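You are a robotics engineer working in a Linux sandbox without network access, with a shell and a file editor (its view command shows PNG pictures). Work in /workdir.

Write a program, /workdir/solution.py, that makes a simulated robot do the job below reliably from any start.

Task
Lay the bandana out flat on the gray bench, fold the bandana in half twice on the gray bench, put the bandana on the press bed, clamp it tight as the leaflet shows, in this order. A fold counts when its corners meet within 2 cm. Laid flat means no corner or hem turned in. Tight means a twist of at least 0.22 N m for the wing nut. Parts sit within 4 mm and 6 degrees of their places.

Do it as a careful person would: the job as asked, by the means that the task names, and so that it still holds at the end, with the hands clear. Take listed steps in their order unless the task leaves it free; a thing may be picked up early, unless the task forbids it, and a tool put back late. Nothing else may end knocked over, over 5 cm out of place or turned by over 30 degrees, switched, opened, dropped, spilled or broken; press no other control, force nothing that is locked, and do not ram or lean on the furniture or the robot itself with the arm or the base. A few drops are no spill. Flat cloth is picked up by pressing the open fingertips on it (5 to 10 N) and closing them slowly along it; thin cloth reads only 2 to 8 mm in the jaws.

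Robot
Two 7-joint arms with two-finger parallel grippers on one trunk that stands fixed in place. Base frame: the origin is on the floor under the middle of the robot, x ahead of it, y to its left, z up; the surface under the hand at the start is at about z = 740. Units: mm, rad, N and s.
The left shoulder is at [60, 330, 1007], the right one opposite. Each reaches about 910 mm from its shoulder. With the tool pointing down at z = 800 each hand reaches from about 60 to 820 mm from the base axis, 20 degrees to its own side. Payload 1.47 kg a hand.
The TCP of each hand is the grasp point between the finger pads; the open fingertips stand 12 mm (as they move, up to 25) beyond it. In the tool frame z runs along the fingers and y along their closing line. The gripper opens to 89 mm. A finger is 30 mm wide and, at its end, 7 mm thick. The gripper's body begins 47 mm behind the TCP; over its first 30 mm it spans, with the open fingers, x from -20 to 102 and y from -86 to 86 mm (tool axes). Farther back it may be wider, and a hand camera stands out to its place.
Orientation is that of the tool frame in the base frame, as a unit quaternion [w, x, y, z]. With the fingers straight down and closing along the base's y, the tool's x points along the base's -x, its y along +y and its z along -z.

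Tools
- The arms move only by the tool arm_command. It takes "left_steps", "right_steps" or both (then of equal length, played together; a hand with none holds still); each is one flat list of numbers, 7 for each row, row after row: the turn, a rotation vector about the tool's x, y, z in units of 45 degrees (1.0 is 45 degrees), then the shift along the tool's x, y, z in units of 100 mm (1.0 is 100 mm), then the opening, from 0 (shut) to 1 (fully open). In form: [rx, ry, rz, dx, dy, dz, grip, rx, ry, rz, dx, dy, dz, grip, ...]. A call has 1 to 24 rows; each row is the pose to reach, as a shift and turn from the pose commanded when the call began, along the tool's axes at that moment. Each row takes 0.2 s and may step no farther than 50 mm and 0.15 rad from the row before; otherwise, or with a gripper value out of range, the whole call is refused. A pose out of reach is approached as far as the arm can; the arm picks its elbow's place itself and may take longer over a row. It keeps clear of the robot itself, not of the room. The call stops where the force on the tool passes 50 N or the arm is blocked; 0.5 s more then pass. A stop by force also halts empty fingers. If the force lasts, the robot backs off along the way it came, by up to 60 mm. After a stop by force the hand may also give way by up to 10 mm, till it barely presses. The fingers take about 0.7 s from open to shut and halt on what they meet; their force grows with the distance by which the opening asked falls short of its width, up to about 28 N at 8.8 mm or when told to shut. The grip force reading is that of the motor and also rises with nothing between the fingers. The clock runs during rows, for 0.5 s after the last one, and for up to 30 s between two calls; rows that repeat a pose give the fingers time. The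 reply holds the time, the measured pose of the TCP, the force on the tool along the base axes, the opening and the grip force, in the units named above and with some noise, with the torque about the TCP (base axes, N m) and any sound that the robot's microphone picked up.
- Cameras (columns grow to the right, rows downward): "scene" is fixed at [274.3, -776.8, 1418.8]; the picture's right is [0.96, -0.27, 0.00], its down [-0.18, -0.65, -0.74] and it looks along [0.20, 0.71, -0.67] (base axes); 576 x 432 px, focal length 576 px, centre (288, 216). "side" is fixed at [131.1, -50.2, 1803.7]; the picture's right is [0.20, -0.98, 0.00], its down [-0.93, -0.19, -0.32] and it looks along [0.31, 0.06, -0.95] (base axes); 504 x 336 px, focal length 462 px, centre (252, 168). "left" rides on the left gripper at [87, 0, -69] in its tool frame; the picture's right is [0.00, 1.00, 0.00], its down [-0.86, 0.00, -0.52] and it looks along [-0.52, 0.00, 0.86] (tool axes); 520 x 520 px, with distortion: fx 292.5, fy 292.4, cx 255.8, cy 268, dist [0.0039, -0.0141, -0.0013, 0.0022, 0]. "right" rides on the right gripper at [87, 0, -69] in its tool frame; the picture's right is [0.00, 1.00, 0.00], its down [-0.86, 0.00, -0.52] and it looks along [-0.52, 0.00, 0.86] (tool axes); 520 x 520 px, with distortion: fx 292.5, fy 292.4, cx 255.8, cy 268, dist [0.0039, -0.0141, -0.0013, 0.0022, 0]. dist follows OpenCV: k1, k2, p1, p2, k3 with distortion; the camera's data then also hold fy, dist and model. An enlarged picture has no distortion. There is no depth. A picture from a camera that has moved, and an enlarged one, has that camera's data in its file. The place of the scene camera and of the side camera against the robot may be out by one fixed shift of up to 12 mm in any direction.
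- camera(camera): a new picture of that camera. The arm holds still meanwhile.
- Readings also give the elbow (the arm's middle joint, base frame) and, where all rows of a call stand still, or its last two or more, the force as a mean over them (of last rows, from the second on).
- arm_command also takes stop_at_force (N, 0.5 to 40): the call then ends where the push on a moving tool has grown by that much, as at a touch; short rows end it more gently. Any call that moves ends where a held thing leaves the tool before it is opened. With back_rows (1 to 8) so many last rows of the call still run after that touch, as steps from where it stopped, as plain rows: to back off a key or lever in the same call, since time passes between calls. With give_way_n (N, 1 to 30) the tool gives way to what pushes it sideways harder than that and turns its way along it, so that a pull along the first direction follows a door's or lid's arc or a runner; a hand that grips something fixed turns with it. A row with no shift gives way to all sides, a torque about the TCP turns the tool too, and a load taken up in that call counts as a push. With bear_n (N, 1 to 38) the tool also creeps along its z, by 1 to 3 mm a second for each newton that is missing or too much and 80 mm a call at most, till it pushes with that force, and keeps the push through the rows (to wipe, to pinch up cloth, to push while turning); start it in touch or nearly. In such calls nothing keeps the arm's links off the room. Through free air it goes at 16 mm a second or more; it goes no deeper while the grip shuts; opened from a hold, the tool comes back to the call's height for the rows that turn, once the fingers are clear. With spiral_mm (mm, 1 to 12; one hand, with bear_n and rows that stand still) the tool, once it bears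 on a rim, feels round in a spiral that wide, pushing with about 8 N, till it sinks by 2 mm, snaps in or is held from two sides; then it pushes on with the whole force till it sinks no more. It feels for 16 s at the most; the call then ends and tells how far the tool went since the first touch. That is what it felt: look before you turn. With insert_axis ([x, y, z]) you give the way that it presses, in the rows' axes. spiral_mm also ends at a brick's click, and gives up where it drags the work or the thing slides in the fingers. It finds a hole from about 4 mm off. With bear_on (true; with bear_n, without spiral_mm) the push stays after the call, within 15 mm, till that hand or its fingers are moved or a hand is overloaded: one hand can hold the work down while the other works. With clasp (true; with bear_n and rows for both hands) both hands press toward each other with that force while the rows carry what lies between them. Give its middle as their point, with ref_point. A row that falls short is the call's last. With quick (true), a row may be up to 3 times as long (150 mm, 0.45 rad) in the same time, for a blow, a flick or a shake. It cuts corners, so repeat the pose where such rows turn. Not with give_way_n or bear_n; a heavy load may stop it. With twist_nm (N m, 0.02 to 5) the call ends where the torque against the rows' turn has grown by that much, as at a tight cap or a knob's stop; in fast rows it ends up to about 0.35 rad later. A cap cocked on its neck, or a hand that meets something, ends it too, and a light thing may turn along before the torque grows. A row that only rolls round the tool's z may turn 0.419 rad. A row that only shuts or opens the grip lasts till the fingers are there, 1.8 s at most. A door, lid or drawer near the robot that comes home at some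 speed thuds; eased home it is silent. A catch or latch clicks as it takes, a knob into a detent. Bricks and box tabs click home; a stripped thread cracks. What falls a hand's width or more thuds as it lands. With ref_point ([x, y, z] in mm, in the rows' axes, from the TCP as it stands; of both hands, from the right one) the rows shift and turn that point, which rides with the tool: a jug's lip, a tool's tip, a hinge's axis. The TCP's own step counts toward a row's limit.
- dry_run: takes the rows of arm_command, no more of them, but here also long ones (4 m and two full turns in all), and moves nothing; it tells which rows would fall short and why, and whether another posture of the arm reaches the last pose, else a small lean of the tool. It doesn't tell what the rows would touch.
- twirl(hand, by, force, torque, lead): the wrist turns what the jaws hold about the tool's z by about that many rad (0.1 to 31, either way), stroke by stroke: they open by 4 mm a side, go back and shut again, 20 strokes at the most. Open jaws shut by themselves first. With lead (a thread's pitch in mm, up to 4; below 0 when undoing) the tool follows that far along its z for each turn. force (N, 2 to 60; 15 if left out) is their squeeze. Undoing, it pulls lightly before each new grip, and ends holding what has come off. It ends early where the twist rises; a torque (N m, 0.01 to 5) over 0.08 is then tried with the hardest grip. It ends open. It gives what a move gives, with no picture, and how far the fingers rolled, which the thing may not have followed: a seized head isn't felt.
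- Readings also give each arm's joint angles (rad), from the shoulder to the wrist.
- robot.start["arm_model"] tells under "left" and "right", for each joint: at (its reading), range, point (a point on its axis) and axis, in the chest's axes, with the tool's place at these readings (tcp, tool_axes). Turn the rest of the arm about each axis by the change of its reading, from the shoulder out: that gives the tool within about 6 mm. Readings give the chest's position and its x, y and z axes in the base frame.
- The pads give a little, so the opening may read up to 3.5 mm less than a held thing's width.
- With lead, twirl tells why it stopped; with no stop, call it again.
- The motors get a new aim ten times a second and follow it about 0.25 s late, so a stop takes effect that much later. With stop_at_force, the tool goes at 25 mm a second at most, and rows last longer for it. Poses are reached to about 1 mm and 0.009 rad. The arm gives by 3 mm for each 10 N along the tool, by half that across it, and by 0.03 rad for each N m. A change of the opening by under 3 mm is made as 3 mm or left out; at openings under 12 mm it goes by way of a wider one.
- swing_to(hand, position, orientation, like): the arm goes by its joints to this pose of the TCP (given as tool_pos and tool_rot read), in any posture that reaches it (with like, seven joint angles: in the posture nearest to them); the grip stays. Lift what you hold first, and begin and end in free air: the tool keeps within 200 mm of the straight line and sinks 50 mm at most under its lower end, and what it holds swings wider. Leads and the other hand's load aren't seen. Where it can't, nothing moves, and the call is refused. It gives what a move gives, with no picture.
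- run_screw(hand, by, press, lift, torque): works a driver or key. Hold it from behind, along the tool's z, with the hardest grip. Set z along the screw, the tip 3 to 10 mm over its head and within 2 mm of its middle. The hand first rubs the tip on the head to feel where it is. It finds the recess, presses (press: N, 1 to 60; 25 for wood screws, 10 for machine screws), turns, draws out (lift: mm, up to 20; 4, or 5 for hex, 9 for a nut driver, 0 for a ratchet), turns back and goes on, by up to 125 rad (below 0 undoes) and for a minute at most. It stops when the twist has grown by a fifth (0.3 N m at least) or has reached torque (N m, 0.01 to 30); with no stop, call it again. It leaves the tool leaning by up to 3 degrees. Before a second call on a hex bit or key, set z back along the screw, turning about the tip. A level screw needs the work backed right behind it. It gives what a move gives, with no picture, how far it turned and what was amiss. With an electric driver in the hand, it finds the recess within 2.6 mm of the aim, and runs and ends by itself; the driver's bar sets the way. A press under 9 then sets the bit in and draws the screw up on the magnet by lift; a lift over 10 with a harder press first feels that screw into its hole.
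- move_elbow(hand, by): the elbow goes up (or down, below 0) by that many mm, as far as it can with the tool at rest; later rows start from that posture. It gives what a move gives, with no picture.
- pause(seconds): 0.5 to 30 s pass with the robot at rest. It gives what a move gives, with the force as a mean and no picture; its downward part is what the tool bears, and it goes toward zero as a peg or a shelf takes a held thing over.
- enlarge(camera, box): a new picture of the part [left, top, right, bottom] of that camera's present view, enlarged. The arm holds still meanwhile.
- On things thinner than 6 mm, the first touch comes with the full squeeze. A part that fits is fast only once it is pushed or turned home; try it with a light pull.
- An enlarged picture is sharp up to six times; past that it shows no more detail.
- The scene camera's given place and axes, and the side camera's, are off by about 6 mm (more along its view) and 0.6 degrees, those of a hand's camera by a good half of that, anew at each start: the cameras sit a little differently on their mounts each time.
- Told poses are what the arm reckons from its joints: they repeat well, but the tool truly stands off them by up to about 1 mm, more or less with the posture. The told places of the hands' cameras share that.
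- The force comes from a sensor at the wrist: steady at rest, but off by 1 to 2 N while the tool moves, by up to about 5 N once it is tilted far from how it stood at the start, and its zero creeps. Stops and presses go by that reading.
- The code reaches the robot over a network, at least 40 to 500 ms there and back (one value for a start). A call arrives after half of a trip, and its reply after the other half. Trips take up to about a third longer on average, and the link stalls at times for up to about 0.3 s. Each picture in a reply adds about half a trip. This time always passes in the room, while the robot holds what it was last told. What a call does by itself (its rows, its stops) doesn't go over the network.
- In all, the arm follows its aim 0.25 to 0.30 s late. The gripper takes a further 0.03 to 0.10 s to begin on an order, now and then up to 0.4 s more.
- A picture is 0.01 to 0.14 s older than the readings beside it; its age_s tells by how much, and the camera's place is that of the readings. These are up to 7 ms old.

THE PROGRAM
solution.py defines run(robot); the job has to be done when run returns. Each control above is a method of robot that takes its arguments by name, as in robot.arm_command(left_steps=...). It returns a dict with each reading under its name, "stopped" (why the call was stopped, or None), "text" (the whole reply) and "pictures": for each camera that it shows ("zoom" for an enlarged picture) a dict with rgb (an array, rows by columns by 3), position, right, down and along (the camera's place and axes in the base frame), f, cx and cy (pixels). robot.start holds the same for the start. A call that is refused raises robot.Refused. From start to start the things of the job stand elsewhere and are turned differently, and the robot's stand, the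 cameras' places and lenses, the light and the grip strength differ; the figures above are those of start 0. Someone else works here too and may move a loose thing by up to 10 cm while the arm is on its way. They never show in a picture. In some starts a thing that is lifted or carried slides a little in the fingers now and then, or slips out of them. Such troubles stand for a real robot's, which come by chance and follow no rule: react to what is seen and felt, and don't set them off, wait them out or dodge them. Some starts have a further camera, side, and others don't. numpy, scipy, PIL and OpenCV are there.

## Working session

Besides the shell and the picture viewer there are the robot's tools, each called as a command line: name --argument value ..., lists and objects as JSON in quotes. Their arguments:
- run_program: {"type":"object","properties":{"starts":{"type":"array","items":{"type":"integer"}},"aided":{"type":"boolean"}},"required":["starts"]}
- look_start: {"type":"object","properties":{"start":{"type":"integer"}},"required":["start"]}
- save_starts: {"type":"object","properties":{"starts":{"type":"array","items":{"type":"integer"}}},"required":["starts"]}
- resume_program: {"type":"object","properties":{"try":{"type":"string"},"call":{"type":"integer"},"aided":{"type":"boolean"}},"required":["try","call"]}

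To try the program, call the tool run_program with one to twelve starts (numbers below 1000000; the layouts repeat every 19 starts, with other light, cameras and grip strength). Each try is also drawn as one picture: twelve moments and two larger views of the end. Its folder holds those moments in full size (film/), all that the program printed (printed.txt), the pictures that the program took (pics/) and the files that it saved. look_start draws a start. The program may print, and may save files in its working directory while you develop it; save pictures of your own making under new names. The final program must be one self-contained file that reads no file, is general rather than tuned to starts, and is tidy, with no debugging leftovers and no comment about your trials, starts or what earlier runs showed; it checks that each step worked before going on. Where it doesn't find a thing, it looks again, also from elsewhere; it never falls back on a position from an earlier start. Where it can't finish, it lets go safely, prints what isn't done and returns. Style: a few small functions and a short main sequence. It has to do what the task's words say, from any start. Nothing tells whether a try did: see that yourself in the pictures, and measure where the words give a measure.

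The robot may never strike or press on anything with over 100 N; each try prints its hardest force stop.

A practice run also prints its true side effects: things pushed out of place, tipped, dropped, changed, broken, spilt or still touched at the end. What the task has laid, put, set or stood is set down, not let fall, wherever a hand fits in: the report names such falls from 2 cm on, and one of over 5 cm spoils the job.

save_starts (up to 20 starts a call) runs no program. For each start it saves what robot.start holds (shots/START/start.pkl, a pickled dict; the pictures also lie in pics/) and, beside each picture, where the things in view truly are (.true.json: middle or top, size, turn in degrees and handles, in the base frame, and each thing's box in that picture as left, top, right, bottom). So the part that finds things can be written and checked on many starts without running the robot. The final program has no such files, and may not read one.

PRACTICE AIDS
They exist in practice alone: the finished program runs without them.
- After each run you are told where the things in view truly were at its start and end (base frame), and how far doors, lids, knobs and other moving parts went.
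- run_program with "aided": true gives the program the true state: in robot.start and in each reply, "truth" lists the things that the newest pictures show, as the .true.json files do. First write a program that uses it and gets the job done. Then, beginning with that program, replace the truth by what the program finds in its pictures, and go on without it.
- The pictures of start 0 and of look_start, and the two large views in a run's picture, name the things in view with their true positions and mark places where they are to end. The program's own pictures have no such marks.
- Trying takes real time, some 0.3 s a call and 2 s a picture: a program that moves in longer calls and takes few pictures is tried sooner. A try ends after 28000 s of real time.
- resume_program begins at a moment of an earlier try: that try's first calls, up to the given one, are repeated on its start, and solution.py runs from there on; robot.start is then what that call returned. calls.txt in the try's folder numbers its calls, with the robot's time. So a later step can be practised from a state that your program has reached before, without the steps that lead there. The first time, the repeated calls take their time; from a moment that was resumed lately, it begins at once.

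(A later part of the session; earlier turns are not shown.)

run_program --starts '[100,101,102,103,104,105,106,107,108,109,110,111]'

```text
start 100: the program ran to its end; ended at 1552 s after 540 calls; force stops 0; side effects: none; picture: runs/042_start100/film.png
truly, at the start (base frame, mm): bandana middle [513.0, 151.0, 763.0], its own corners [[399.0, 208.0, 751.0], [509.0, 167.0, 741.0], [604.0, 75.0, 741.0], [489.0, 162.0, 788.0]], 19% lying open; gray bench top [618.0, 140.0, 740.0], turned -90.0 degrees; press bed top [433.0, -185.0, 756.0], turned -90.0 degrees; diamond resist plate middle [439.0, 441.0, 770.0], turned -88.0 degrees; pressure puck middle [316.0, 377.0, 757.0], turned -88.0 degrees; clamp bar middle [434.0, 576.0, 762.0], turned -88.0 degrees; stop collar middle [351.0, 508.0, 757.0], turned -88.0 degrees; steel washer middle [526.0, 384.0, 757.0], turned -88.0 degrees; stop collar middle [521.0, 514.0, 757.0], turned -88.0 degrees; steel washer middle [586.0, 386.0, 757.0], turned -88.0 degrees; wing nut middle [245.0, 367.0, 748.0], turned 103.0 degrees; wing nut middle [635.0, 418.0, 750.0], turned -99.0 degrees; shibori press middle [433.0, -185.0, 782.0], turned -90.0 degrees; press parts board middle [437.0, 476.0, 750.0], turned -88.0 degrees; press leaflet middle [768.0, 194.0, 873.0], turned -86.0 degrees
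truly, at the end (base frame, mm): bandana middle [413.0, -183.0, 759.0], its own corners [[367.0, -86.0, 762.0], [375.0, -76.0, 758.0], [367.0, -78.0, 759.0], [363.0, -86.0, 762.0]], 27% lying open; gray bench top [618.0, 140.0, 740.0], turned -90.0 degrees; press bed top [433.0, -184.0, 756.0], turned -90.0 degrees; diamond resist plate middle [433.0, -183.0, 776.0], turned -90.0 degrees; pressure puck middle [433.0, -183.0, 784.0], turned -88.0 degrees; clamp bar middle [433.0, -183.0, 801.0], turned -90.0 degrees; stop collar middle [573.0, -184.0, 760.0], turned -91.0 degrees; steel washer middle [573.0, -184.0, 809.0], turned -141.0 degrees; stop collar middle [293.0, -184.0, 760.0], turned -88.0 degrees; steel washer middle [293.0, -184.0, 810.0], turned -158.0 degrees; wing nut middle [293.0, -184.0, 822.0], turned 171.0 degrees; wing nut middle [573.0, -184.0, 821.0], turned 90.0 degrees; press parts board middle [444.0, 486.0, 750.0], turned -90.0 degrees; shibori press middle [433.0, -184.0, 782.0], turned -90.0 degrees
The bandana is folded and clamped.

start 101: the program ran to its end; ended at 1606 s after 560 calls; force stops 0; side effects: bandana is still touched; picture: runs/042_start101/film.png
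truly, at the start (base frame, mm): bandana middle [450.0, 114.0, 761.0], its own corners [[373.0, 186.0, 741.0], [436.0, 114.0, 741.0], [547.0, 50.0, 741.0], [423.0, 130.0, 776.0]], 18% lying open; gray bench top [618.0, 90.0, 740.0], turned -90.0 degrees; press bed top [433.0, -235.0, 756.0], turned -90.0 degrees; diamond resist plate middle [417.0, 398.0, 770.0], turned -93.0 degrees; pressure puck middle [290.0, 344.0, 757.0], turned -93.0 degrees; clamp bar middle [424.0, 533.0, 762.0], turned -93.0 degrees; stop collar middle [336.0, 472.0, 757.0], turned -93.0 degrees; steel washer middle [500.0, 334.0, 757.0], turned -93.0 degrees; stop collar middle [506.0, 464.0, 757.0], turned -93.0 degrees; steel washer middle [559.0, 331.0, 757.0], turned -93.0 degrees; wing nut middle [241.0, 370.0, 756.0], turned 150.0 degrees; wing nut middle [650.0, 341.0, 748.0], turned -70.0 degrees; press parts board middle [419.0, 433.0, 750.0], turned -93.0 degrees; shibori press middle [433.0, -235.0, 782.0], turned -90.0 degrees; press leaflet middle [767.0, 12.0, 873.0], turned -104.0 degrees
truly, at the end (base frame, mm): bandana middle [466.0, 53.0, 742.0], its own corners [[636.0, 212.0, 741.0], [630.0, -81.0, 741.0], [298.0, -83.0, 740.0], [305.0, 211.0, 741.0]], 91% lying open; gray bench top [618.0, 90.0, 740.0], turned -90.0 degrees; press bed top [433.0, -235.0, 756.0], turned -90.0 degrees; diamond resist plate middle [417.0, 398.0, 770.0], turned -93.0 degrees; pressure puck middle [290.0, 344.0, 757.0], turned -93.0 degrees; clamp bar middle [424.0, 533.0, 762.0], turned -93.0 degrees; stop collar middle [336.0, 472.0, 757.0], turned -93.0 degrees; steel washer middle [500.0, 334.0, 757.0], turned -93.0 degrees; stop collar middle [506.0, 464.0, 757.0], turned -93.0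 degrees; steel washer middle [559.0, 331.0, 757.0], turned -93.0 degrees; wing nut middle [241.0, 370.0, 756.0], turned 150.0 degrees; wing nut middle [650.0, 341.0, 748.0], turned -70.0 degrees; press leaflet middle [782.0, 7.0, 873.0], turned -102.0 degrees; shibori press middle [433.0, -235.0, 782.0], turned -90.0 degrees
Setback: the second fold is not true
Setback: the second fold is not true
exception, see log

start 102: the program ran to its end; ended at 1746 s after 610 calls; force stops 0; side effects: none; picture: runs/042_start102/film.png
truly, at the start (base frame, mm): bandana middle [476.0, 138.0, 766.0], its own corners [[366.0, 164.0, 741.0], [460.0, 122.0, 740.0], [554.0, 82.0, 741.0], [463.0, 181.0, 790.0]], 16% lying open; gray bench top [668.0, 90.0, 740.0], turned -90.0 degrees; press bed top [483.0, -235.0, 756.0], turned -90.0 degrees; diamond resist plate middle [501.0, 410.0, 770.0], turned -87.0 degrees; pressure puck middle [380.0, 344.0, 757.0], turned -87.0 degrees; clamp bar middle [494.0, 545.0, 762.0], turned -87.0 degrees; stop collar middle [412.0, 476.0, 757.0], turned -87.0 degrees; steel washer middle [589.0, 355.0, 757.0], turned -87.0 degrees; stop collar middle [582.0, 485.0, 757.0], turned -87.0 degrees; steel washer middle [649.0, 358.0, 757.0], turned -87.0 degrees; wing nut middle [350.0, 472.0, 758.0], turned -87.0 degrees; wing nut middle [747.0, 480.0, 748.0], turned -149.0 degrees; shibori press middle [483.0, -235.0, 782.0], turned -90.0 degrees; press leaflet middle [790.0, 42.0, 873.0], turned -95.0 degrees; press parts board middle [499.0, 445.0, 750.0], turned -87.0 degrees
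truly, at the end (base frame, mm): bandana middle [487.0, -222.0, 759.0], its own corners [[467.0, -112.0, 757.0], [482.0, -115.0, 757.0], [478.0, -115.0, 766.0], [467.0, -112.0, 758.0]], 27% lying open; gray bench top [668.0, 90.0, 740.0], turned -90.0 degrees; press bed top [481.0, -236.0, 756.0], turned -90.0 degrees; diamond resist plate middle [482.0, -235.0, 776.0], turned -90.0 degrees; pressure puck middle [482.0, -235.0, 784.0], turned -87.0 degrees; clamp bar middle [481.0, -235.0, 801.0], turned -90.0 degrees; stop collar middle [622.0, -235.0, 760.0], turned -87.0 degrees; steel washer middle [621.0, -234.0, 809.0], turned -135.0 degrees; stop collar middle [342.0, -237.0, 760.0], turned -87.0 degrees; steel washer middle [341.0, -236.0, 810.0], turned -153.0 degrees; wing nut middle [341.0, -237.0, 822.0], turned 1.0 degrees; wing nut middle [621.0, -235.0, 821.0], turned -81.0 degrees; press parts board middle [499.0, 445.0, 750.0], turned -87.0 degrees; shibori press middle [481.0, -236.0, 782.0], turned -90.0 degrees
Setback: the hems cannot be gripped for the second fold
The bandana is folded and clamped.

start 103: the program ran to its end; ended at 1804 s after 661 calls; force stops 1, the hardest at 50 N; side effects: none; picture: runs/042_start103/film.png
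truly, at the start (base frame, mm): bandana middle [566.0, 159.0, 764.0], its own corners [[467.0, 214.0, 743.0], [559.0, 161.0, 741.0], [671.0, 100.0, 741.0], [546.0, 163.0, 796.0]], 18% lying open; gray bench top [718.0, 190.0, 740.0], turned -90.0 degrees; press bed top [533.0, -135.0, 756.0], turned -90.0 degrees; diamond resist plate middle [528.0, 490.0, 770.0], turned -91.0 degrees; pressure puck middle [354.0, 392.0, 754.0], turned 96.0 degrees; clamp bar middle [531.0, 625.0, 762.0], turned -91.0 degrees; stop collar middle [445.0, 561.0, 757.0], turned -91.0 degrees; steel washer middle [612.0, 428.0, 757.0], turned -91.0 degrees; stop collar middle [615.0, 558.0, 757.0], turned -91.0 degrees; steel washer middle [672.0, 427.0, 757.0], turned -91.0 degrees; wing nut middle [348.0, 533.0, 756.0], turned -107.0 degrees; wing nut middle [763.0, 524.0, 748.0], turned -79.0 degrees; shibori press middle [533.0, -135.0, 782.0], turned -90.0 degrees
truly, at the end (base frame, mm): bandana middle [544.0, -123.0, 759.0], its own corners [[534.0, -10.0, 759.0], [538.0, -16.0, 757.0], [537.0, -12.0, 760.0], [531.0, -13.0, 760.0]], 26% lying open; gray bench top [718.0, 190.0, 740.0], turned -90.0 degrees; press bed top [534.0, -134.0, 756.0], turned -90.0 degrees; diamond resist plate middle [534.0, -134.0, 777.0], turned -90.0 degrees; pressure puck middle [534.0, -134.0, 784.0], turned 105.0 degrees; clamp bar middle [534.0, -134.0, 802.0], turned -90.0 degrees; stop collar middle [674.0, -134.0, 760.0], turned -91.0 degrees; steel washer middle [674.0, -134.0, 806.0], turned 99.0 degrees; stop collar middle [394.0, -134.0, 760.0], turned -92.0 degrees; steel washer middle [390.0, -136.0, 826.0], turned 99.0 degrees; wing nut middle [405.0, -51.0, 767.0], turned 87.0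 degrees; wing nut middle [674.0, -134.0, 818.0], turned -150.0 degrees; press parts board middle [529.0, 525.0, 750.0], turned -91.0 degrees; shibori press middle [534.0, -134.0, 782.0], turned -90.0 degrees
Setback: the second fold is not true
Setback: a nut is not on its stud
Setback: a nut is not on its stud
Setback: a nut is not on its stud
Not done: clamping the bandana (a nut is not on its stud).

start 104: the program ran to its end; ended at 1796 s after 658 calls; force stops 0; side effects: none; picture: runs/042_start104/film.png
truly, at the start (base frame, mm): bandana middle [384.0, 149.0, 761.0], its own corners [[270.0, 156.0, 751.0], [372.0, 153.0, 741.0], [500.0, 115.0, 741.0], [340.0, 163.0, 778.0]], 18% lying open; gray bench top [618.0, 140.0, 740.0], turned -90.0 degrees; press bed top [433.0, -185.0, 756.0], turned -90.0 degrees; diamond resist plate middle [412.0, 426.0, 770.0], turned -87.0 degrees; pressure puck middle [291.0, 359.0, 757.0], turned -87.0 degrees; clamp bar middle [390.0, 595.0, 756.0], turned 87.0 degrees; stop collar middle [324.0, 491.0, 757.0], turned -87.0 degrees; steel washer middle [500.0, 371.0, 757.0], turned -87.0 degrees; stop collar middle [493.0, 501.0, 757.0], turned -87.0 degrees; steel washer middle [560.0, 374.0, 757.0], turned -87.0 degrees; wing nut middle [242.0, 457.0, 756.0], turned 141.0 degrees; wing nut middle [643.0, 405.0, 748.0], turned -73.0 degrees; shibori press middle [433.0, -185.0, 782.0], turned -90.0 degrees; press parts board middle [410.0, 461.0, 750.0], turned -87.0 degrees; press leaflet middle [762.0, 137.0, 873.0], turned -92.0 degrees
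truly, at the end (base frame, mm): bandana middle [448.0, -172.0, 759.0], its own corners [[441.0, -61.0, 762.0], [443.0, -64.0, 758.0], [436.0, -61.0, 758.0], [434.0, -63.0, 762.0]], 27% lying open; gray bench top [618.0, 140.0, 740.0], turned -90.0 degrees; press bed top [437.0, -180.0, 756.0], turned -91.0 degrees; diamond resist plate middle [438.0, -180.0, 777.0], turned -91.0 degrees; pressure puck middle [438.0, -181.0, 784.0], turned -90.0 degrees; clamp bar middle [437.0, -180.0, 802.0], turned 89.0 degrees; stop collar middle [578.0, -183.0, 760.0], turned -87.0 degrees; steel washer middle [297.0, -178.0, 802.0], turned 107.0 degrees; stop collar middle [298.0, -178.0, 760.0], turned -87.0 degrees; steel washer middle [576.0, -183.0, 820.0], turned -134.0 degrees; wing nut middle [297.0, -178.0, 812.0], turned 62.0 degrees; wing nut middle [530.0, -239.0, 765.0], turned -65.0 degrees; press parts board middle [410.0, 461.0, 750.0], turned -87.0 degrees; shibori press middle [437.0, -180.0, 782.0], turned -91.0 degrees; press leaflet middle [763.0, 137.0, 873.0], turned -92.0 degrees
Not done: clamping the bandana (the nut could not be mounted).

start 105: the program ran to its end; ended at 1660 s after 572 calls; force stops 0; side effects: none; picture: runs/042_start105/film.png
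truly, at the start (base frame, mm): bandana middle [422.0, -20.0, 765.0], its own corners [[310.0, -15.0, 752.0], [415.0, -17.0, 741.0], [533.0, -44.0, 741.0], [393.0, 19.0, 768.0]], 16% lying open; gray bench top [618.0, -10.0, 740.0], turned -90.0 degrees; press bed top [433.0, -335.0, 756.0], turned -90.0 degrees; diamond resist plate middle [423.0, 292.0, 770.0], turned -88.0 degrees; pressure puck middle [301.0, 227.0, 757.0], turned -88.0 degrees; clamp bar middle [417.0, 427.0, 762.0], turned -88.0 degrees; stop collar middle [335.0, 358.0, 757.0], turned -88.0 degrees; steel washer middle [511.0, 236.0, 757.0], turned -88.0 degrees; stop collar middle [505.0, 366.0, 757.0], turned -88.0 degrees; steel washer middle [570.0, 238.0, 757.0], turned -88.0 degrees; wing nut middle [272.0, 356.0, 758.0], turned -88.0 degrees; wing nut middle [688.0, 355.0, 748.0], turned -116.0 degrees; shibori press middle [433.0, -335.0, 782.0], turned -90.0 degrees; press parts board middle [421.0, 327.0, 750.0], turned -88.0 degrees; press leaflet middle [787.0, 1.0, 873.0], turned -88.0 degrees
truly, at the end (base frame, mm): bandana middle [423.0, -333.0, 760.0], its own corners [[381.0, -233.0, 765.0], [379.0, -231.0, 762.0], [384.0, -227.0, 761.0], [385.0, -238.0, 766.0]], 26% lying open; gray bench top [618.0, -10.0, 740.0], turned -90.0 degrees; press bed top [433.0, -335.0, 756.0], turned -90.0 degrees; diamond resist plate middle [433.0, -334.0, 776.0], turned -90.0 degrees; pressure puck middle [433.0, -334.0, 784.0], turned -88.0 degrees; clamp bar middle [433.0, -336.0, 801.0], turned -90.0 degrees; stop collar middle [292.0, -335.0, 760.0], turned -86.0 degrees; steel washer middle [572.0, -334.0, 810.0], turned 163.0 degrees; stop collar middle [573.0, -334.0, 760.0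], turned -87.0 degrees; steel washer middle [292.0, -336.0, 810.0], turned -144.0 degrees; wing nut middle [293.0, -336.0, 821.0], turned -16.0 degrees; wing nut middle [573.0, -335.0, 821.0], turned -161.0 degrees; press parts board middle [421.0, 327.0, 750.0], turned -87.0 degrees; shibori press middle [433.0, -335.0, 782.0], turned -90.0 degrees
The bandana is folded and clamped.

start 106: the program ran to its end; ended at 727 s after 298 calls; force stops 0; side effects: none; picture: runs/042_start106/film.png
truly, at the start (base frame, mm): bandana middle [550.0, 53.0, 761.0], its own corners [[465.0, 128.0, 747.0], [525.0, 82.0, 741.0], [629.0, -33.0, 741.0], [534.0, 81.0, 779.0]], 18% lying open; gray bench top [718.0, 40.0, 740.0], turned -90.0 degrees; press bed top [533.0, -285.0, 756.0], turned -90.0 degrees; diamond resist plate middle [517.0, 334.0, 770.0], turned -87.0 degrees; pressure puck middle [395.0, 269.0, 757.0], turned -87.0 degrees; clamp bar middle [511.0, 469.0, 762.0], turned -87.0 degrees; stop collar middle [429.0, 400.0, 757.0], turned -87.0 degrees; steel washer middle [605.0, 278.0, 757.0], turned -87.0 degrees; stop collar middle [599.0, 408.0, 757.0], turned -87.0 degrees; steel washer middle [665.0, 281.0, 757.0], turned -87.0 degrees; wing nut middle [366.0, 397.0, 758.0], turned -87.0 degrees; wing nut middle [810.0, 399.0, 748.0], turned -92.0 degrees; press parts board middle [515.0, 369.0, 750.0], turned -87.0 degrees; shibori press middle [533.0, -285.0, 782.0], turned -90.0 degrees
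truly, at the end (base frame, mm): bandana middle [528.0, -305.0, 760.0], its own corners [[503.0, -195.0, 758.0], [493.0, -199.0, 758.0], [490.0, -201.0, 761.0], [501.0, -202.0, 760.0]], 26% lying open; gray bench top [718.0, 40.0, 740.0], turned -90.0 degrees; press bed top [533.0, -285.0, 756.0], turned -90.0 degrees; diamond resist plate middle [536.0, -285.0, 815.0], turned -90.0 degrees; pressure puck middle [395.0, 269.0, 757.0], turned -87.0 degrees; clamp bar middle [511.0, 469.0, 762.0], turned -87.0 degrees; stop collar middle [672.0, -285.0, 760.0], turned -68.0 degrees; steel washer middle [605.0, 278.0, 757.0], turned -87.0 degrees; stop collar middle [393.0, -285.0, 760.0], turned -87.0 degrees; steel washer middle [665.0, 281.0, 757.0], turned -87.0 degrees; wing nut middle [366.0, 397.0, 758.0], turned -87.0 degrees; wing nut middle [810.0, 399.0, 748.0], turned -92.0 degrees; shibori press middle [533.0, -285.0, 782.0], turned -90.0 degrees; press parts board middle [515.0, 369.0, 750.0], turned -87.0 degrees
Not done: clamping the bandana (no plate is to be seen).

start 107: the program ran to its end; ended at 1238 s after 496 calls; force stops 0; side effects: none; picture: runs/042_start107/film.png
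truly, at the start (base frame, mm): bandana middle [568.0, 127.0, 766.0], its own corners [[481.0, 194.0, 751.0], [558.0, 133.0, 741.0], [645.0, 76.0, 741.0], [562.0, 153.0, 799.0]], 14% lying open; gray bench top [718.0, 140.0, 740.0], turned -90.0 degrees; press bed top [533.0, -185.0, 756.0], turned -90.0 degrees; diamond resist plate middle [559.0, 468.0, 770.0], turned 89.0 degrees; pressure puck middle [537.0, 345.0, 755.0], turned -99.0 degrees; clamp bar middle [530.0, 580.0, 762.0], turned -96.0 degrees; stop collar middle [438.0, 525.0, 757.0], turned -96.0 degrees; steel washer middle [592.0, 377.0, 757.0], turned -96.0 degrees; stop collar middle [607.0, 506.0, 757.0], turned -96.0 degrees; steel washer middle [652.0, 370.0, 757.0], turned -96.0 degrees; wing nut middle [356.0, 488.0, 756.0], turned 75.0 degrees; wing nut middle [828.0, 383.0, 748.0], turned 114.0 degrees; shibori press middle [533.0, -185.0, 782.0], turned -90.0 degrees; press parts board middle [519.0, 481.0, 750.0], turned -96.0 degrees
truly, at the end (base frame, mm): bandana middle [513.0, -193.0, 760.0], its own corners [[468.0, -87.0, 758.0], [484.0, -96.0, 763.0], [464.0, -94.0, 767.0], [458.0, -98.0, 759.0]], 26% lying open; gray bench top [718.0, 140.0, 740.0], turned -90.0 degrees; press bed top [532.0, -186.0, 756.0], turned -90.0 degrees; diamond resist plate middle [532.0, -185.0, 776.0], turned 90.0 degrees; pressure puck middle [533.0, -185.0, 784.0], turned -110.0 degrees; clamp bar middle [532.0, -185.0, 801.0], turned -90.0 degrees; stop collar middle [672.0, -186.0, 760.0], turned -97.0 degrees; steel washer middle [392.0, -185.0, 810.0], turned -164.0 degrees; stop collar middle [391.0, -184.0, 760.0], turned -99.0 degrees; steel washer middle [671.0, -186.0, 810.0],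 turned 179.0 degrees; wing nut middle [392.0, -185.0, 821.0], turned 12.0 degrees; wing nut middle [672.0, -186.0, 821.0], turned 20.0 degrees; press parts board middle [519.0, 481.0, 750.0], turned -96.0 degrees; shibori press middle [532.0, -186.0, 782.0], turned -90.0 degrees
The bandana is folded and clamped.

start 108: the program ran to its end; ended at 1203 s after 479 calls; force stops 0; side effects: none; picture: runs/042_start108/film.png
truly, at the start (base frame, mm): bandana middle [557.0, 69.0, 762.0], its own corners [[509.0, 167.0, 741.0], [551.0, 86.0, 741.0], [618.0, -32.0, 741.0], [529.0, 105.0, 786.0]], 18% lying open; gray bench top [718.0, 40.0, 740.0], turned -90.0 degrees; press bed top [533.0, -285.0, 756.0], turned -90.0 degrees; diamond resist plate middle [535.0, 310.0, 770.0], turned -94.0 degrees; pressure puck middle [406.0, 260.0, 757.0], turned -94.0 degrees; clamp bar middle [546.0, 445.0, 762.0], turned -94.0 degrees; stop collar middle [456.0, 387.0, 757.0], turned -94.0 degrees; steel washer middle [615.0, 244.0, 757.0], turned -94.0 degrees; stop collar middle [625.0, 374.0, 757.0], turned -94.0 degrees; steel washer middle [675.0, 239.0, 757.0], turned -94.0 degrees; wing nut middle [358.0, 461.0, 750.0], turned -94.0 degrees; wing nut middle [828.0, 396.0, 748.0], turned 145.0 degrees; press parts board middle [538.0, 345.0, 750.0], turned -94.0 degrees; shibori press middle [533.0, -285.0, 782.0], turned -90.0 degrees
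truly, at the end (base frame, mm): bandana middle [527.0, -274.0, 759.0], its own corners [[501.0, -165.0, 759.0], [509.0, -165.0, 758.0], [504.0, -166.0, 760.0], [497.0, -169.0, 759.0]], 27% lying open; gray bench top [718.0, 40.0, 740.0], turned -90.0 degrees; press bed top [532.0, -284.0, 756.0], turned -90.0 degrees; diamond resist plate middle [532.0, -283.0, 776.0], turned -90.0 degrees; pressure puck middle [533.0, -283.0, 784.0], turned -95.0 degrees; clamp bar middle [532.0, -283.0, 801.0], turned -90.0 degrees; stop collar middle [671.0, -284.0, 760.0], turned -96.0 degrees; steel washer middle [391.0, -283.0, 810.0], turned -150.0 degrees; stop collar middle [391.0, -283.0, 760.0], turned -96.0 degrees; steel washer middle [671.0, -284.0, 809.0], turned -131.0 degrees; wing nut middle [392.0, -283.0, 822.0], turned -5.0 degrees; wing nut middle [672.0, -284.0, 821.0], turned -97.0 degrees; press parts board middle [538.0, 345.0, 750.0], turned -94.0 degrees; shibori press middle [532.0, -284.0, 782.0], turned -90.0 degrees
The bandana is folded and clamped.

start 109: the program ran to its end; ended at 1493 s after 622 calls; force stops 0; side effects: none; picture: runs/042_start109/film.png
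truly, at the start (base frame, mm): bandana middle [439.0, -18.0, 763.0], its own corners [[331.0, 9.0, 741.0], [413.0, 1.0, 741.0], [553.0, -63.0, 741.0], [412.0, 11.0, 781.0]], 18% lying open; gray bench top [668.0, -10.0, 740.0], turned -90.0 degrees; press bed top [483.0, -335.0, 756.0], turned -90.0 degrees; diamond resist plate middle [509.0, 311.0, 770.0], turned -89.0 degrees; pressure puck middle [319.0, 256.0, 754.0], turned -1.0 degrees; clamp bar middle [507.0, 446.0, 762.0], turned -89.0 degrees; stop collar middle [423.0, 379.0, 757.0], turned -89.0 degrees; steel washer middle [595.0, 252.0, 757.0], turned -89.0 degrees; stop collar middle [593.0, 382.0, 757.0], turned -89.0 degrees; steel washer middle [655.0, 253.0, 757.0], turned -89.0 degrees; wing nut middle [295.0, 313.0, 748.0], turned 72.0 degrees; wing nut middle [646.0, 157.0, 748.0], turned -136.0 degrees; press parts board middle [508.0, 346.0, 750.0], turned -89.0 degrees; shibori press middle [483.0, -335.0, 782.0], turned -90.0 degrees
truly, at the end (base frame, mm): bandana middle [505.0, -319.0, 760.0], its own corners [[508.0, -209.0, 761.0], [508.0, -210.0, 757.0], [512.0, -207.0, 767.0], [502.0, -211.0, 765.0]], 26% lying open; gray bench top [668.0, -10.0, 740.0], turned -90.0 degrees; press bed top [483.0, -335.0, 756.0], turned -90.0 degrees; diamond resist plate middle [484.0, -335.0, 777.0], turned -90.0 degrees; pressure puck middle [483.0, -335.0, 784.0], turned -2.0 degrees; clamp bar middle [484.0, -335.0, 801.0], turned -90.0 degrees; stop collar middle [343.0, -336.0, 760.0], turned -89.0 degrees; steel washer middle [342.0, -335.0, 810.0], turned -145.0 degrees; stop collar middle [624.0, -336.0, 760.0], turned -88.0 degrees; steel washer middle [655.0, 256.0, 757.0],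 turned -89.0 degrees; wing nut middle [295.0, 313.0, 748.0], turned 72.0 degrees; wing nut middle [646.0, 157.0, 748.0], turned -136.0 degrees; press parts board middle [508.0, 348.0, 750.0], turned -89.0 degrees; shibori press middle [483.0, -335.0, 782.0], turned -90.0 degrees; press leaflet middle [830.0, 15.0, 873.0], turned -94.0 degrees
Setback: the second fold is not true
Not done: clamping the bandana (the washer could not be mounted).

start 110: the program ran to its end; ended at 2113 s after 750 calls; force stops 0; side effects: none; picture: runs/042_start110/film.png
truly, at the start (base frame, mm): bandana middle [527.0, 12.0, 760.0], its own corners [[418.0, 37.0, 750.0], [521.0, 19.0, 741.0], [641.0, 3.0, 741.0], [478.0, 20.0, 770.0]], 18% lying open; gray bench top [668.0, 40.0, 740.0], turned -90.0 degrees; press bed top [483.0, -285.0, 756.0], turned -90.0 degrees; diamond resist plate middle [474.0, 325.0, 770.0], turned -89.0 degrees; pressure puck middle [351.0, 262.0, 757.0], turned -89.0 degrees; clamp bar middle [471.0, 460.0, 762.0], turned -89.0 degrees; stop collar middle [388.0, 393.0, 757.0], turned -89.0 degrees; steel washer middle [561.0, 268.0, 757.0], turned -89.0 degrees; stop collar middle [557.0, 397.0, 757.0], turned -89.0 degrees; steel washer middle [621.0, 269.0, 757.0], turned -89.0 degrees; wing nut middle [296.0, 329.0, 756.0], turned -3.0 degrees; wing nut middle [694.0, 398.0, 748.0], turned 102.0 degrees; shibori press middle [483.0, -285.0, 782.0], turned -90.0 degrees; press leaflet middle [843.0, -49.0, 873.0], turned -81.0 degrees; press parts board middle [473.0, 360.0, 750.0], turned -89.0 degrees
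truly, at the end (base frame, mm): bandana middle [470.0, -292.0, 760.0], its own corners [[432.0, -186.0, 758.0], [431.0, -188.0, 758.0], [430.0, -192.0, 762.0], [437.0, -198.0, 772.0]], 26% lying open; gray bench top [668.0, 40.0, 740.0], turned -90.0 degrees; press bed top [481.0, -288.0, 756.0], turned -91.0 degrees; diamond resist plate middle [481.0, -287.0, 776.0], turned -91.0 degrees; pressure puck middle [482.0, -287.0, 784.0], turned -76.0 degrees; clamp bar middle [480.0, -288.0, 801.0], turned -91.0 degrees; stop collar middle [621.0, -290.0, 760.0], turned -89.0 degrees; steel washer middle [341.0, -286.0, 810.0], turned -139.0 degrees; steel washer middle [621.0, -289.0, 809.0], turned -152.0 degrees; wing nut middle [341.0, -286.0, 822.0], turned 179.0 degrees; wing nut middle [621.0, -290.0, 821.0], turned -23.0 degrees; shibori press middle [481.0, -288.0, 782.0], turned -91.0 degrees; press parts board middle [473.0, 360.0, 750.0], turned -88.0 degrees
exception, see log

start 111: the program ran to its end; ended at 1376 s after 532 calls; force stops 0; side effects: none; picture: runs/042_start111/film.png
truly, at the start (base frame, mm): bandana middle [492.0, 99.0, 761.0], its own corners [[387.0, 153.0, 741.0], [484.0, 126.0, 741.0], [546.0, -11.0, 745.0], [455.0, 127.0, 765.0]], 19% lying open; gray bench top [618.0, 90.0, 740.0], turned -90.0 degrees; press bed top [433.0, -235.0, 756.0], turned -90.0 degrees; diamond resist plate middle [445.0, 413.0, 770.0], turned -85.0 degrees; pressure puck middle [326.0, 342.0, 757.0], turned -85.0 degrees; clamp bar middle [433.0, 547.0, 762.0], turned -85.0 degrees; stop collar middle [354.0, 475.0, 757.0], turned -85.0 degrees; steel washer middle [535.0, 361.0, 757.0], turned -85.0 degrees; stop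 collar middle [524.0, 490.0, 757.0], turned -85.0 degrees; steel washer middle [595.0, 366.0, 757.0], turned -85.0 degrees; wing nut middle [253.0, 373.0, 750.0], turned 104.0 degrees; wing nut middle [696.0, 446.0, 748.0], turned 151.0 degrees; shibori press middle [433.0, -235.0, 782.0], turned -90.0 degrees; press leaflet middle [737.0, -10.0, 873.0], turned -92.0 degrees; press parts board middle [442.0, 448.0, 750.0], turned -85.0 degrees
truly, at the end (base frame, mm): bandana middle [443.0, -226.0, 759.0], its own corners [[434.0, -118.0, 760.0], [432.0, -116.0, 759.0], [436.0, -112.0, 758.0], [439.0, -117.0, 757.0]], 26% lying open; gray bench top [618.0, 90.0, 740.0], turned -90.0 degrees; press bed top [432.0, -238.0, 756.0], turned -90.0 degrees; diamond resist plate middle [432.0, -237.0, 776.0], turned -90.0 degrees; pressure puck middle [433.0, -237.0, 784.0], turned -86.0 degrees; clamp bar middle [432.0, -237.0, 801.0], turned -90.0 degrees; stop collar middle [572.0, -236.0, 760.0], turned -83.0 degrees; steel washer middle [572.0, -236.0, 809.0], turned -153.0 degrees; stop collar middle [292.0, -238.0, 760.0], turned -94.0 degrees; steel washer middle [292.0, -238.0, 810.0], turned -149.0 degrees; wing nut middle [292.0, -239.0, 822.0], turned 171.0 degrees; wing nut middle [572.0, -237.0, 821.0], turned 166.0 degrees; press parts board middle [442.0, 448.0, 750.0], turned -85.0 degrees; shibori press middle [432.0, -238.0, 782.0], turned -90.0 degrees
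The bandana is folded and clamped.
```

```bash
cd /workdir && for s in 100 101 102 103 104 105 106 107 108 109 110 111; do echo "== $s: FLAT looks $(grep -c '^FLAT' runs/042_start$s/log.txt)"; grep -n -B1 -E '^(CLOTH DONE|ENDED)' runs/042_start$s/log.txt | cut -c1-60 | grep -v '^--' | head -0; awk '/^[0-9]+ (arm_c|swing)/{t=$4; c=$3; n=$1} /^(TROUBLE|RECOVER|CLOTH DONE|ENDED|NOT SITTING|FLAT True|SystemError)/{print n, c, t, substr($0,1,110)}' runs/042_start$s/log.txt; done
```

```text
== 100: FLAT looks 9
138 410.2 1543s FLAT True
175 530.8 2079s CLOTH DONE
410 1077.0 3082s RECOVER the nut is not in the hand left [243.3 366.5 759.8 195.   10.1  -0.6   0. ] 0.0
419 1108.7 3132s RECOVER the nut is not in the hand left [255.5 366.3 753.5 194.9   7.8  -0.6   0. ] 0.0
430 1143.7 3193s RECOVER a hand was stopped on its way left [304.3 257.7 776.  180.6   6.6  -1.    0. ] 0.0
540 1552.1 4105s ENDED
== 101: FLAT looks 38
115 308.1 1330s FLAT True
146 405.8 1810s TROUBLE the second fold is not true
336 943.1 4006s FLAT True
364 1029.5 4370s TROUBLE the second fold is not true
559 1603.2 7181s SystemError: time cap
== 102: FLAT looks 13
126 378.9 1567s FLAT True
152 471.1 2048s TROUBLE the hems cannot be gripped for the second fold
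208 641.0 2691s FLAT True
245 770.0 3327s CLOTH DONE
610 1745.6 5421s ENDED
== 103: FLAT looks 10
83 217.5 924s FLAT True
115 348.7 1441s TROUBLE the second fold is not true
168 497.0 2044s FLAT True
205 608.8 2519s CLOTH DONE
294 788.8 2877s RECOVER the plate is not in the hand right [469.9 123.6 789.4 -89.5  -0.2   0.    0. ] 0.0
367 954.6 3173s RECOVER the bar is not in the hand right [ 470.2  122.3  779.8 -180.2   -0.1   -0.2    0. ] 0.0
654 1796.4 5062s TROUBLE a nut is not on its stud
656 1798.1 5067s TROUBLE a nut is not on its stud
658 1799.8 5071s TROUBLE a nut is not on its stud
661 1803.9 5079s ENDED
== 104: FLAT looks 7
111 319.6 1279s FLAT True
148 437.0 1866s CLOTH DONE
451 1182.7 3577s RECOVER the nut does not go on right [ 573.3 -186.9  826.  -290.4    0.4   -0.     0. ] 16.1
464 1221.2 3671s RECOVER the nut does not go on right [ 573.1 -186.4  826.2 -290.    -0.1    0.2    0. ] 16.1
477 1259.8 3749s RECOVER the nut does not go on right [ 572.6 -187.3  826.1 -290.4    0.    -0.2    0. ] 16.1
490 1297.9 3835s RECOVER the nut does not go on right [ 572.9 -186.3  826.4 -290.4    0.2    0.1    0. ] 16.1
503 1336.3 3926s RECOVER the nut does not go on right [ 573.  -187.2  826.2 -290.4   -0.1   -0.2    0. ] 16.1
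538 1443.9 4139s RECOVER the nut does not go on right [ 573.  -186.4  825.9 -290.1    0.2   -0.3    0. ] 16.1
551 1483.3 4229s RECOVER the nut does not go on right [ 572.7 -186.5  825.6 -290.3   -0.2   -0.1    0. ] 16.1
564 1521.6 4321s RECOVER the nut does not go on right [ 571.8 -187.3  825.2 -290.4    0.3   -0.1    0. ] 16.1
577 1560.3 4406s RECOVER the nut does not go on right [ 572.1 -187.1  826.2 -290.2   -0.2   -0.     0. ] 16.1
590 1599.0 4497s RECOVER the nut does not go on right [ 573.2 -186.9  826.2 -290.2    0.2    0.     0. ] 16.1
603 1637.0 4588s RECOVER the nut does not go on right [ 573.1 -187.   825.7 -290.     0.1   -0.1    0. ] 16.1
616 1674.9 4682s RECOVER the nut does not go on right [ 572.4 -187.   826.5 -290.5   -0.    -0.4    0. ] 16.1
629 1713.5 4767s RECOVER the nut does not go on right [ 575.4 -184.1  825.5 -290.1    0.6   -0.3    0. ] 16.1
642 1752.8 4842s RECOVER the nut does not go on right [ 573.3 -186.6  826.4 -290.2    0.1   -0.3    0. ] 16.1
655 1790.5 4927s RECOVER the nut does not go on right [ 573.5 -187.1  826.4 -290.4   -0.1   -0.1    0. ] 16.1
658 1795.4 4950s ENDED
== 105: FLAT looks 11
176 570.5 2503s FLAT True
214 700.7 3147s CLOTH DONE
418 1160.0 4037s RECOVER the washer is not in the hand left [579.2 237.6 760.3 170.  -48.    0.    0. ] 14.8
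431 1183.7 4084s RECOVER the washer was not on a post left [570.8 238.5 755.7 135.    0.1   0.   29. ] 29.3
572 1659.8 5200s ENDED
== 106: FLAT looks 8
124 333.3 1420s FLAT True
161 451.4 1925s CLOTH DONE
255 638.9 2240s RECOVER a hand was stopped on its way right [ 532.  -284.4  844.6  -89.8    0.1    0.1    0. ] 0.0
298 727.2 2369s ENDED
== 107: FLAT looks 5
81 208.7 975s FLAT True
120 332.8 1548s CLOTH DONE
496 1238.0 3567s ENDED
== 108: FLAT looks 5
79 200.9 815s FLAT True
116 320.7 1323s CLOTH DONE
358 791.4 2201s RECOVER the nut is not in the hand left [363.8 460.5 765.  180.1  -0.   -0.3   0. ] 0.0
479 1203.1 3188s ENDED
== 109: FLAT looks 12
81 230.8 947s FLAT True
113 326.2 1294s TROUBLE the second fold is not true
190 569.8 2459s FLAT True
227 683.0 3014s CLOTH DONE
454 1188.5 3894s RECOVER the washer is not in the hand left [603.5 383.5 760.3 185.7 -48.    0.    0. ] 15.2
465 1208.0 3925s RECOVER the washer is not in the hand left [603.7 383.9 759.7 185.6 -48.   -0.1   0. ] 15.2
476 1227.8 3953s RECOVER the washer is not in the hand left [603.4 384.  759.9 185.7 -48.    0.    0. ] 15.2
487 1247.8 3981s RECOVER the washer is not in the hand left [603.5 384.  759.9 185.6 -48.    0.    0. ] 15.2
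498 1267.8 4013s RECOVER the washer is not in the hand left [603.7 384.4 760.  185.7 -48.   -0.    0. ] 15.2
509 1287.6 4045s RECOVER the washer is not in the hand left [603.8 384.5 760.  185.7 -48.    0.    0. ] 15.2
520 1307.2 4076s RECOVER the washer is not in the hand left [603.6 384.3 760.3 185.7 -47.9  -0.    0. ] 15.2
531 1327.3 4109s RECOVER the washer is not in the hand left [603.4 384.6 760.3 185.9 -47.9  -0.    0. ] 15.2
542 1347.4 4139s RECOVER the washer is not in the hand left [603.4 384.6 759.9 185.8 -48.    0.    0. ] 15.2
553 1366.8 4169s RECOVER the washer is not in the hand left [603.2 385.  759.9 185.8 -48.   -0.    0. ] 15.2
564 1387.1 4201s RECOVER the washer is not in the hand left [603.2 385.3 760.1 185.8 -47.9  -0.    0. ] 15.2
575 1406.6 4232s RECOVER the washer is not in the hand left [603.4 385.4 759.7 185.9 -48.   -0.2   0. ] 15.2
586 1426.2 4258s RECOVER the washer is not in the hand left [603.2 385.8 759.9 185.8 -48.1  -0.    0. ] 15.2
597 1446.3 4289s RECOVER the washer is not in the hand left [603.1 385.8 759.9 185.8 -48.1  -0.    0. ] 15.2
608 1466.4 4318s RECOVER the washer is not in the hand left [603.  386.1 759.6 186.  -48.    0.    0. ] 15.2
619 1486.5 4349s RECOVER the washer is not in the hand left [602.9 386.1 759.8 185.9 -48.1  -0.1   0. ] 15.2
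622 1492.5 4360s ENDED
== 110: FLAT looks 23
354 1038.9 4442s FLAT True
391 1149.0 4940s CLOTH DONE
510 1429.4 5580s RECOVER the puck is not in the hand right [ 451.1  -19.1  741.  -180.8   -0.     0.     0. ] 0.0
748 2107.8 7191s SystemError: time cap
== 111: FLAT looks 9
142 389.1 1413s FLAT True
180 503.0 1927s CLOTH DONE
220 589.5 2054s RECOVER the collar is not in the hand right [298.9 -54.7 740.3 -90.   -0.   -0.    0. ] 0.0
532 1376.3 3577s ENDED
```

```bash
cd /workdir && echo 106; sed -n '/^235 /,/^262 /p' runs/042_start106/log.txt | cut -c1-250; echo; echo 109; sed -n '/^440 /,/^466 /p' runs/042_start109/log.txt | cut -c1-250
```

```text
106
235 arm_c 602.7 2168s {'stop_at_force': 6} r[671.6, -284.0, 785.8] F[2.6, 0.2, 0.9] T0.0 w21.6 q[ 0.7  0.3 -1.3] e1195 
236 arm_c 604.8 2172s {'stop_at_force': 8} r[671.7, -284.0, 781.4] F[1.2, -0.5, 0.7] T-0.01 w21.6 q[ 0.7  0.3 -1.3] e1193 stopped in row 6 (right hand): the force on the tool changed by as much as was asked; the commanded pose now lies on the row's l
SEAT collar 756.0 756.3 [ 1.2 -0.5  0.7] [ 0.1 -0.  -0. ] 21.6
237 arm_c 607.0 2181s  r[671.6, -283.5, 821.4] F[0.5, -0.1, 0.0] T-0.01 w33.7 q[ 0.7  0.3 -1.4] e1208 
238 arm_c 608.7 2183s  r[672.0, -372.5, 853.2] F[0.3, -0.5, 0.3] T0.0 w39.6 q[ 0.6  0.3 -1.5] e1217 
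239 pic r
CLOSER right collar 0.71 [ 671.8 -284.2] off 0.7 0 0 1.04
240 arm_c 611.9 2189s  r[391.8, -372.0, 915.2] F[-0.2, -0.3, 0.1] T-0.01 w39.6 q[-0.4  0.2 -1.8] e1295 
241 pic r
CLOSER right stud 0.84 [ 392.4 -284.5] off 0.2 0 0 0.96
242 arm_c 614.6 2193s  r[672.3, -371.3, 915.8] F[-0.2, -0.5, -0.2] T0.0 w39.6 q[ 0.6  0.3 -1.5] e1230 
243 pic r
CLOSER right stud 0.91 [ 672.6 -284.7] off 0.4 0 0 0.96
STUDS [array([ 392.4, -284.5]), array([ 672.6, -284.7])]
244 arm_c 618.8 2198s  r[329.7, -112.7, 846.3] F[0.2, -0.5, 0.0] T-0.02 w39.6 q[-0.3  0.8 -1.1] e1297 
245 pic r
CLOSER right hole 0.94 [330.8 -25.2] off 1.2 0 0 1.04
246 arm_c 621.6 2203s  r[610.5, -113.1, 844.0] F[0.2, -0.5, 0.2] T-0.02 w39.6 q[ 0.6  0.6 -0.9] e1218 
247 pic r
CLOSER right hole 0.94 [610.8 -27. ] off 1.3 0 0 1.04
248 arm_c 624.7 2208s  r[471.9, -26.1, 798.4] F[0.3, -0.2, -0.1] T-0.01 w23.6 q[ 0.5  0.7 -0.6] e1248 
249 arm_c 627.5 2212s {'stop_at_force': 3.0} r[471.9, -25.4, 776.5] F[-0.2, -0.4, 0.1] T0.0 w23.6 q[ 0.5  0.6 -0.6] e1240 stopped in row 11 (right hand): the force on the tool changed by as much as was asked; the commanded pose now lies on the row's 
250 arm_c 629.8 2216s  r[470.8, -26.2, 777.6] F[0.2, -0.7, 0.3] T0.05 w14.0 q[ 0.5  0.6 -0.6] e1241 
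PICK right plate floor 751.0 [470.8 -26.1 752.6 -90.4  -0.1   0.    0. ] 14.0 [ 0.2 -0.7  0.3]
251 arm_c 631.8 2219s  r[469.8, -26.7, 812.7] F[0.1, -0.2, -1.6] T-0.01 w14.0 q[ 0.4  0.7 -0.7] e1254 
252 arm_c 634.6 2226s  r[533.2, -285.1, 869.4] F[-0.3, -1.0, -0.6] T-0.06 w14.0 q[ 0.2  0.6 -1.4] e1288 
253 arm_c 636.4 2232s {'stop_at_force': 6} r[534.0, -284.4, 861.9] F[3.3, -0.9, 1.5] T0.0 w14.0 q[ 0.2  0.6 -1.4] e1286 
PECK plate 0 False [ 0.7 -0.1] -3.7 [ 3.3 -0.9  1.5] [0.0, -0.02, 0.06] 14.0
254 arm_c 637.9 2236s {'stop_at_force': 6} r[536.3, -284.6, 852.9] F[1.7, 0.0, -2.4] T-0.01 w14.0 q[ 0.2  0.6 -1.4] e1285 stopped in row 5 (right hand): the force on the tool changed by as much as was asked; the commanded pose now lies on the row's l
SEAT plate 763.0 812.3 [ 1.7  0.  -2.4] [-0.  -0.1 -0. ] 14.0
255 arm_c 638.9 2240s  r[532.0, -284.4, 869.6] F[-0.2, -0.3, 0.2] T-0.02 w0.0 q[ 0.2  0.6 -1.4] e1289 stopped in row 3 (right hand): the held thing left the tool; the commanded pose is now the measured one
RECOVER a hand was stopped on its way right [ 532.  -284.4  844.6  -89.8    0.1    0.1    0. ] 0.0
256 arm_c 641.1 2243s  r[531.9, -284.2, 909.5] F[-0.2, -0.7, 0.0] T-0.01 w12.1 q[ 0.1  0.6 -1.4] e1295 
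257 arm_c 642.5 2245s  r[535.3, -284.4, 852.7] F[-4.7, -1.1, 20.6] T-0.03 w0.0 q[ 0.2  0.5 -1.4] e1284 
258 arm_c 643.7 2248s {'stop_at_force': 10} r[534.8, -285.2, 852.7] F[-0.6, 0.4, 1.5] T-0.02 w0.0 q[ 0.2  0.5 -1.4] e1284 stopped in row 3 (right hand): the force on the tool changed by as much as was asked; the commanded pose now lies on the row's l
FELT plate 791.0 827.7002500737718
259 arm_c 649.1 2255s  r[528.7, -245.1, 1082.8] F[0.2, -0.3, -0.1] T0.0 w40.0 q[-0.1  0.6  0.5] e1303 
260 arm_c 652.1 2258s  r[531.8, -215.3, 1083.6] F[-0.2, -0.3, -0.2] T-0.01 w40.0 q[0.1 0.8 2. ] e1292 
261 swing 653.8 2261s  r[531.8, -215.0, 1084.0] F[-0.1, -0.3, -0.2] T-0.02 w40.0 q[0.1 0.  1.9] e1293 
262 pic r

109
440 pic l
CHECK 0.82
441 arm_c 1166.1 3860s  l[564.7, 251.8, 845.6] F[-0.1, -0.3, -0.4] T0.0 w39.8 q[0.3 0.1 0.2] e1273 
442 pic l
CLOSER left washer 0.50 [656.1 252.2] off 4.8 0 0 1.04
443 arm_c 1170.4 3867s  l[480.8, 63.0, 982.9] F[-0.6, -0.4, -0.8] T0.01 w39.8 q[-0.1  0.4  0.7] e1301 
444 pic l
TILE washer [ 70. 400.] 0.33 [650.7 158.5] 0
445 arm_c 1174.3 3872s  l[460.0, 393.8, 982.3] F[-0.4, -0.2, -0.7] T0.0 w39.8 q[-0.4 -0.2 -0.1] e1297 
446 pic l
TILE washer [ 50. 730.] 0.73 [591.9 382.2] 0
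447 pic l
CHECK 0.73
448 arm_c 1177.7 3878s  l[505.2, 382.0, 845.6] F[0.0, 0.0, -0.2] T-0.01 w39.8 q[ 0.1 -0.2 -0.1] e1293 
449 pic l
CLOSER left washer 0.59 [593.9 382.6] off 2.0 0 0 0.96
450 arm_c 1179.4 3880s  l[504.1, 381.9, 864.3] F[-0.2, -0.2, -1.1] T-0.01 w39.8 q[ 0.1 -0.2 -0.1] e1295 
451 swing 1182.0 3884s  l[585.1, 381.7, 847.8] F[-1.4, -1.3, -1.1] T0.13 w39.8 q[ 0.3 -0.   0. ] e1270 
452 arm_c 1183.9 3886s  l[585.7, 381.8, 786.6] F[-1.4, -1.2, -0.9] T0.12 w33.5 q[ 0.5 -0.   0. ] e1231 
453 arm_c 1186.1 3890s {'stop_at_force': 3.0} l[585.2, 382.0, 775.6] F[-1.1, -1.3, -0.8] T0.14 w33.5 q[ 0.6 -0.   0. ] e1223 stopped in row 7 (left hand): the force on the tool changed by as much as was asked; the commanded pose now lies on the row's
454 arm_c 1188.5 3894s  l[584.7, 381.5, 777.0] F[-1.2, -2.3, -0.9] T0.09 w15.2 q[ 0.6 -0.   0. ] e1225 
PICK left washer floor 748.1 [603.5 383.5 760.3 185.7 -48.    0.    0. ] 15.2 [-1.2 -2.3 -0.9]
RECOVER the washer is not in the hand left [603.5 383.5 760.3 185.7 -48.    0.    0. ] 15.2
455 arm_c 1190.4 3897s  l[584.1, 381.0, 817.2] F[-1.4, -1.4, -1.3] T0.14 w27.3 q[ 0.4 -0.   0. ] e1252 
456 arm_c 1193.7 3902s  l[534.6, 383.3, 983.5] F[-0.4, -0.4, -1.1] T0.01 w40.6 q[-0.1 -0.1 -0.1] e1304 
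457 pic l
TILE washer [123.2 719.8] 0.67 [590.7 379.5] 0
458 pic l
CHECK 0.63
459 arm_c 1197.1 3908s  l[504.0, 379.2, 844.8] F[-0.1, -0.2, -0.5] T-0.01 w40.6 q[ 0.1 -0.1 -0.1] e1292 
460 pic l
CLOSER left washer 0.59 [593.9 383. ] off 4.7 0 0 0.96
461 arm_c 1198.8 3910s  l[503.5, 379.4, 864.7] F[0.1, -0.6, -1.0] T0.0 w40.6 q[ 0.1 -0.1 -0.1] e1296 
462 swing 1201.4 3913s  l[585.1, 382.4, 847.8] F[-1.2, -1.7, -1.1] T0.18 w40.6 q[ 0.3  0.  -0. ] e1271 
463 arm_c 1203.1 3915s  l[585.3, 382.1, 786.4] F[-1.4, -1.5, -0.9] T0.15 w34.3 q[ 0.5  0.  -0. ] e1232 
464 arm_c 1205.3 3919s {'stop_at_force': 3.0} l[585.3, 382.2, 775.6] F[-1.8, -1.7, -0.3] T0.16 w34.3 q[ 0.6  0.  -0. ] e1224 stopped in row 7 (left hand): the force on the tool changed by as much as was asked; the commanded pose now lies on the row's
465 arm_c 1208.0 3925s  l[585.4, 381.6, 776.5] F[-1.2, -3.3, -0.7] T0.08 w15.2 q[ 0.6  0.  -0. ] e1224 
PICK left washer floor 748.0 [603.7 383.9 759.7 185.6 -48.   -0.1   0. ] 15.2 [-1.2 -3.3 -0.7]
RECOVER the washer is not in the hand left [603.7 383.9 759.7 185.6 -48.   -0.1   0. ] 15.2
466 arm_c 1210.3 3929s  l[584.3, 381.9, 816.5] F[-1.2, -1.5, -1.6] T0.14 w26.9 q[ 0.4  0.  -0. ] e1254 
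```

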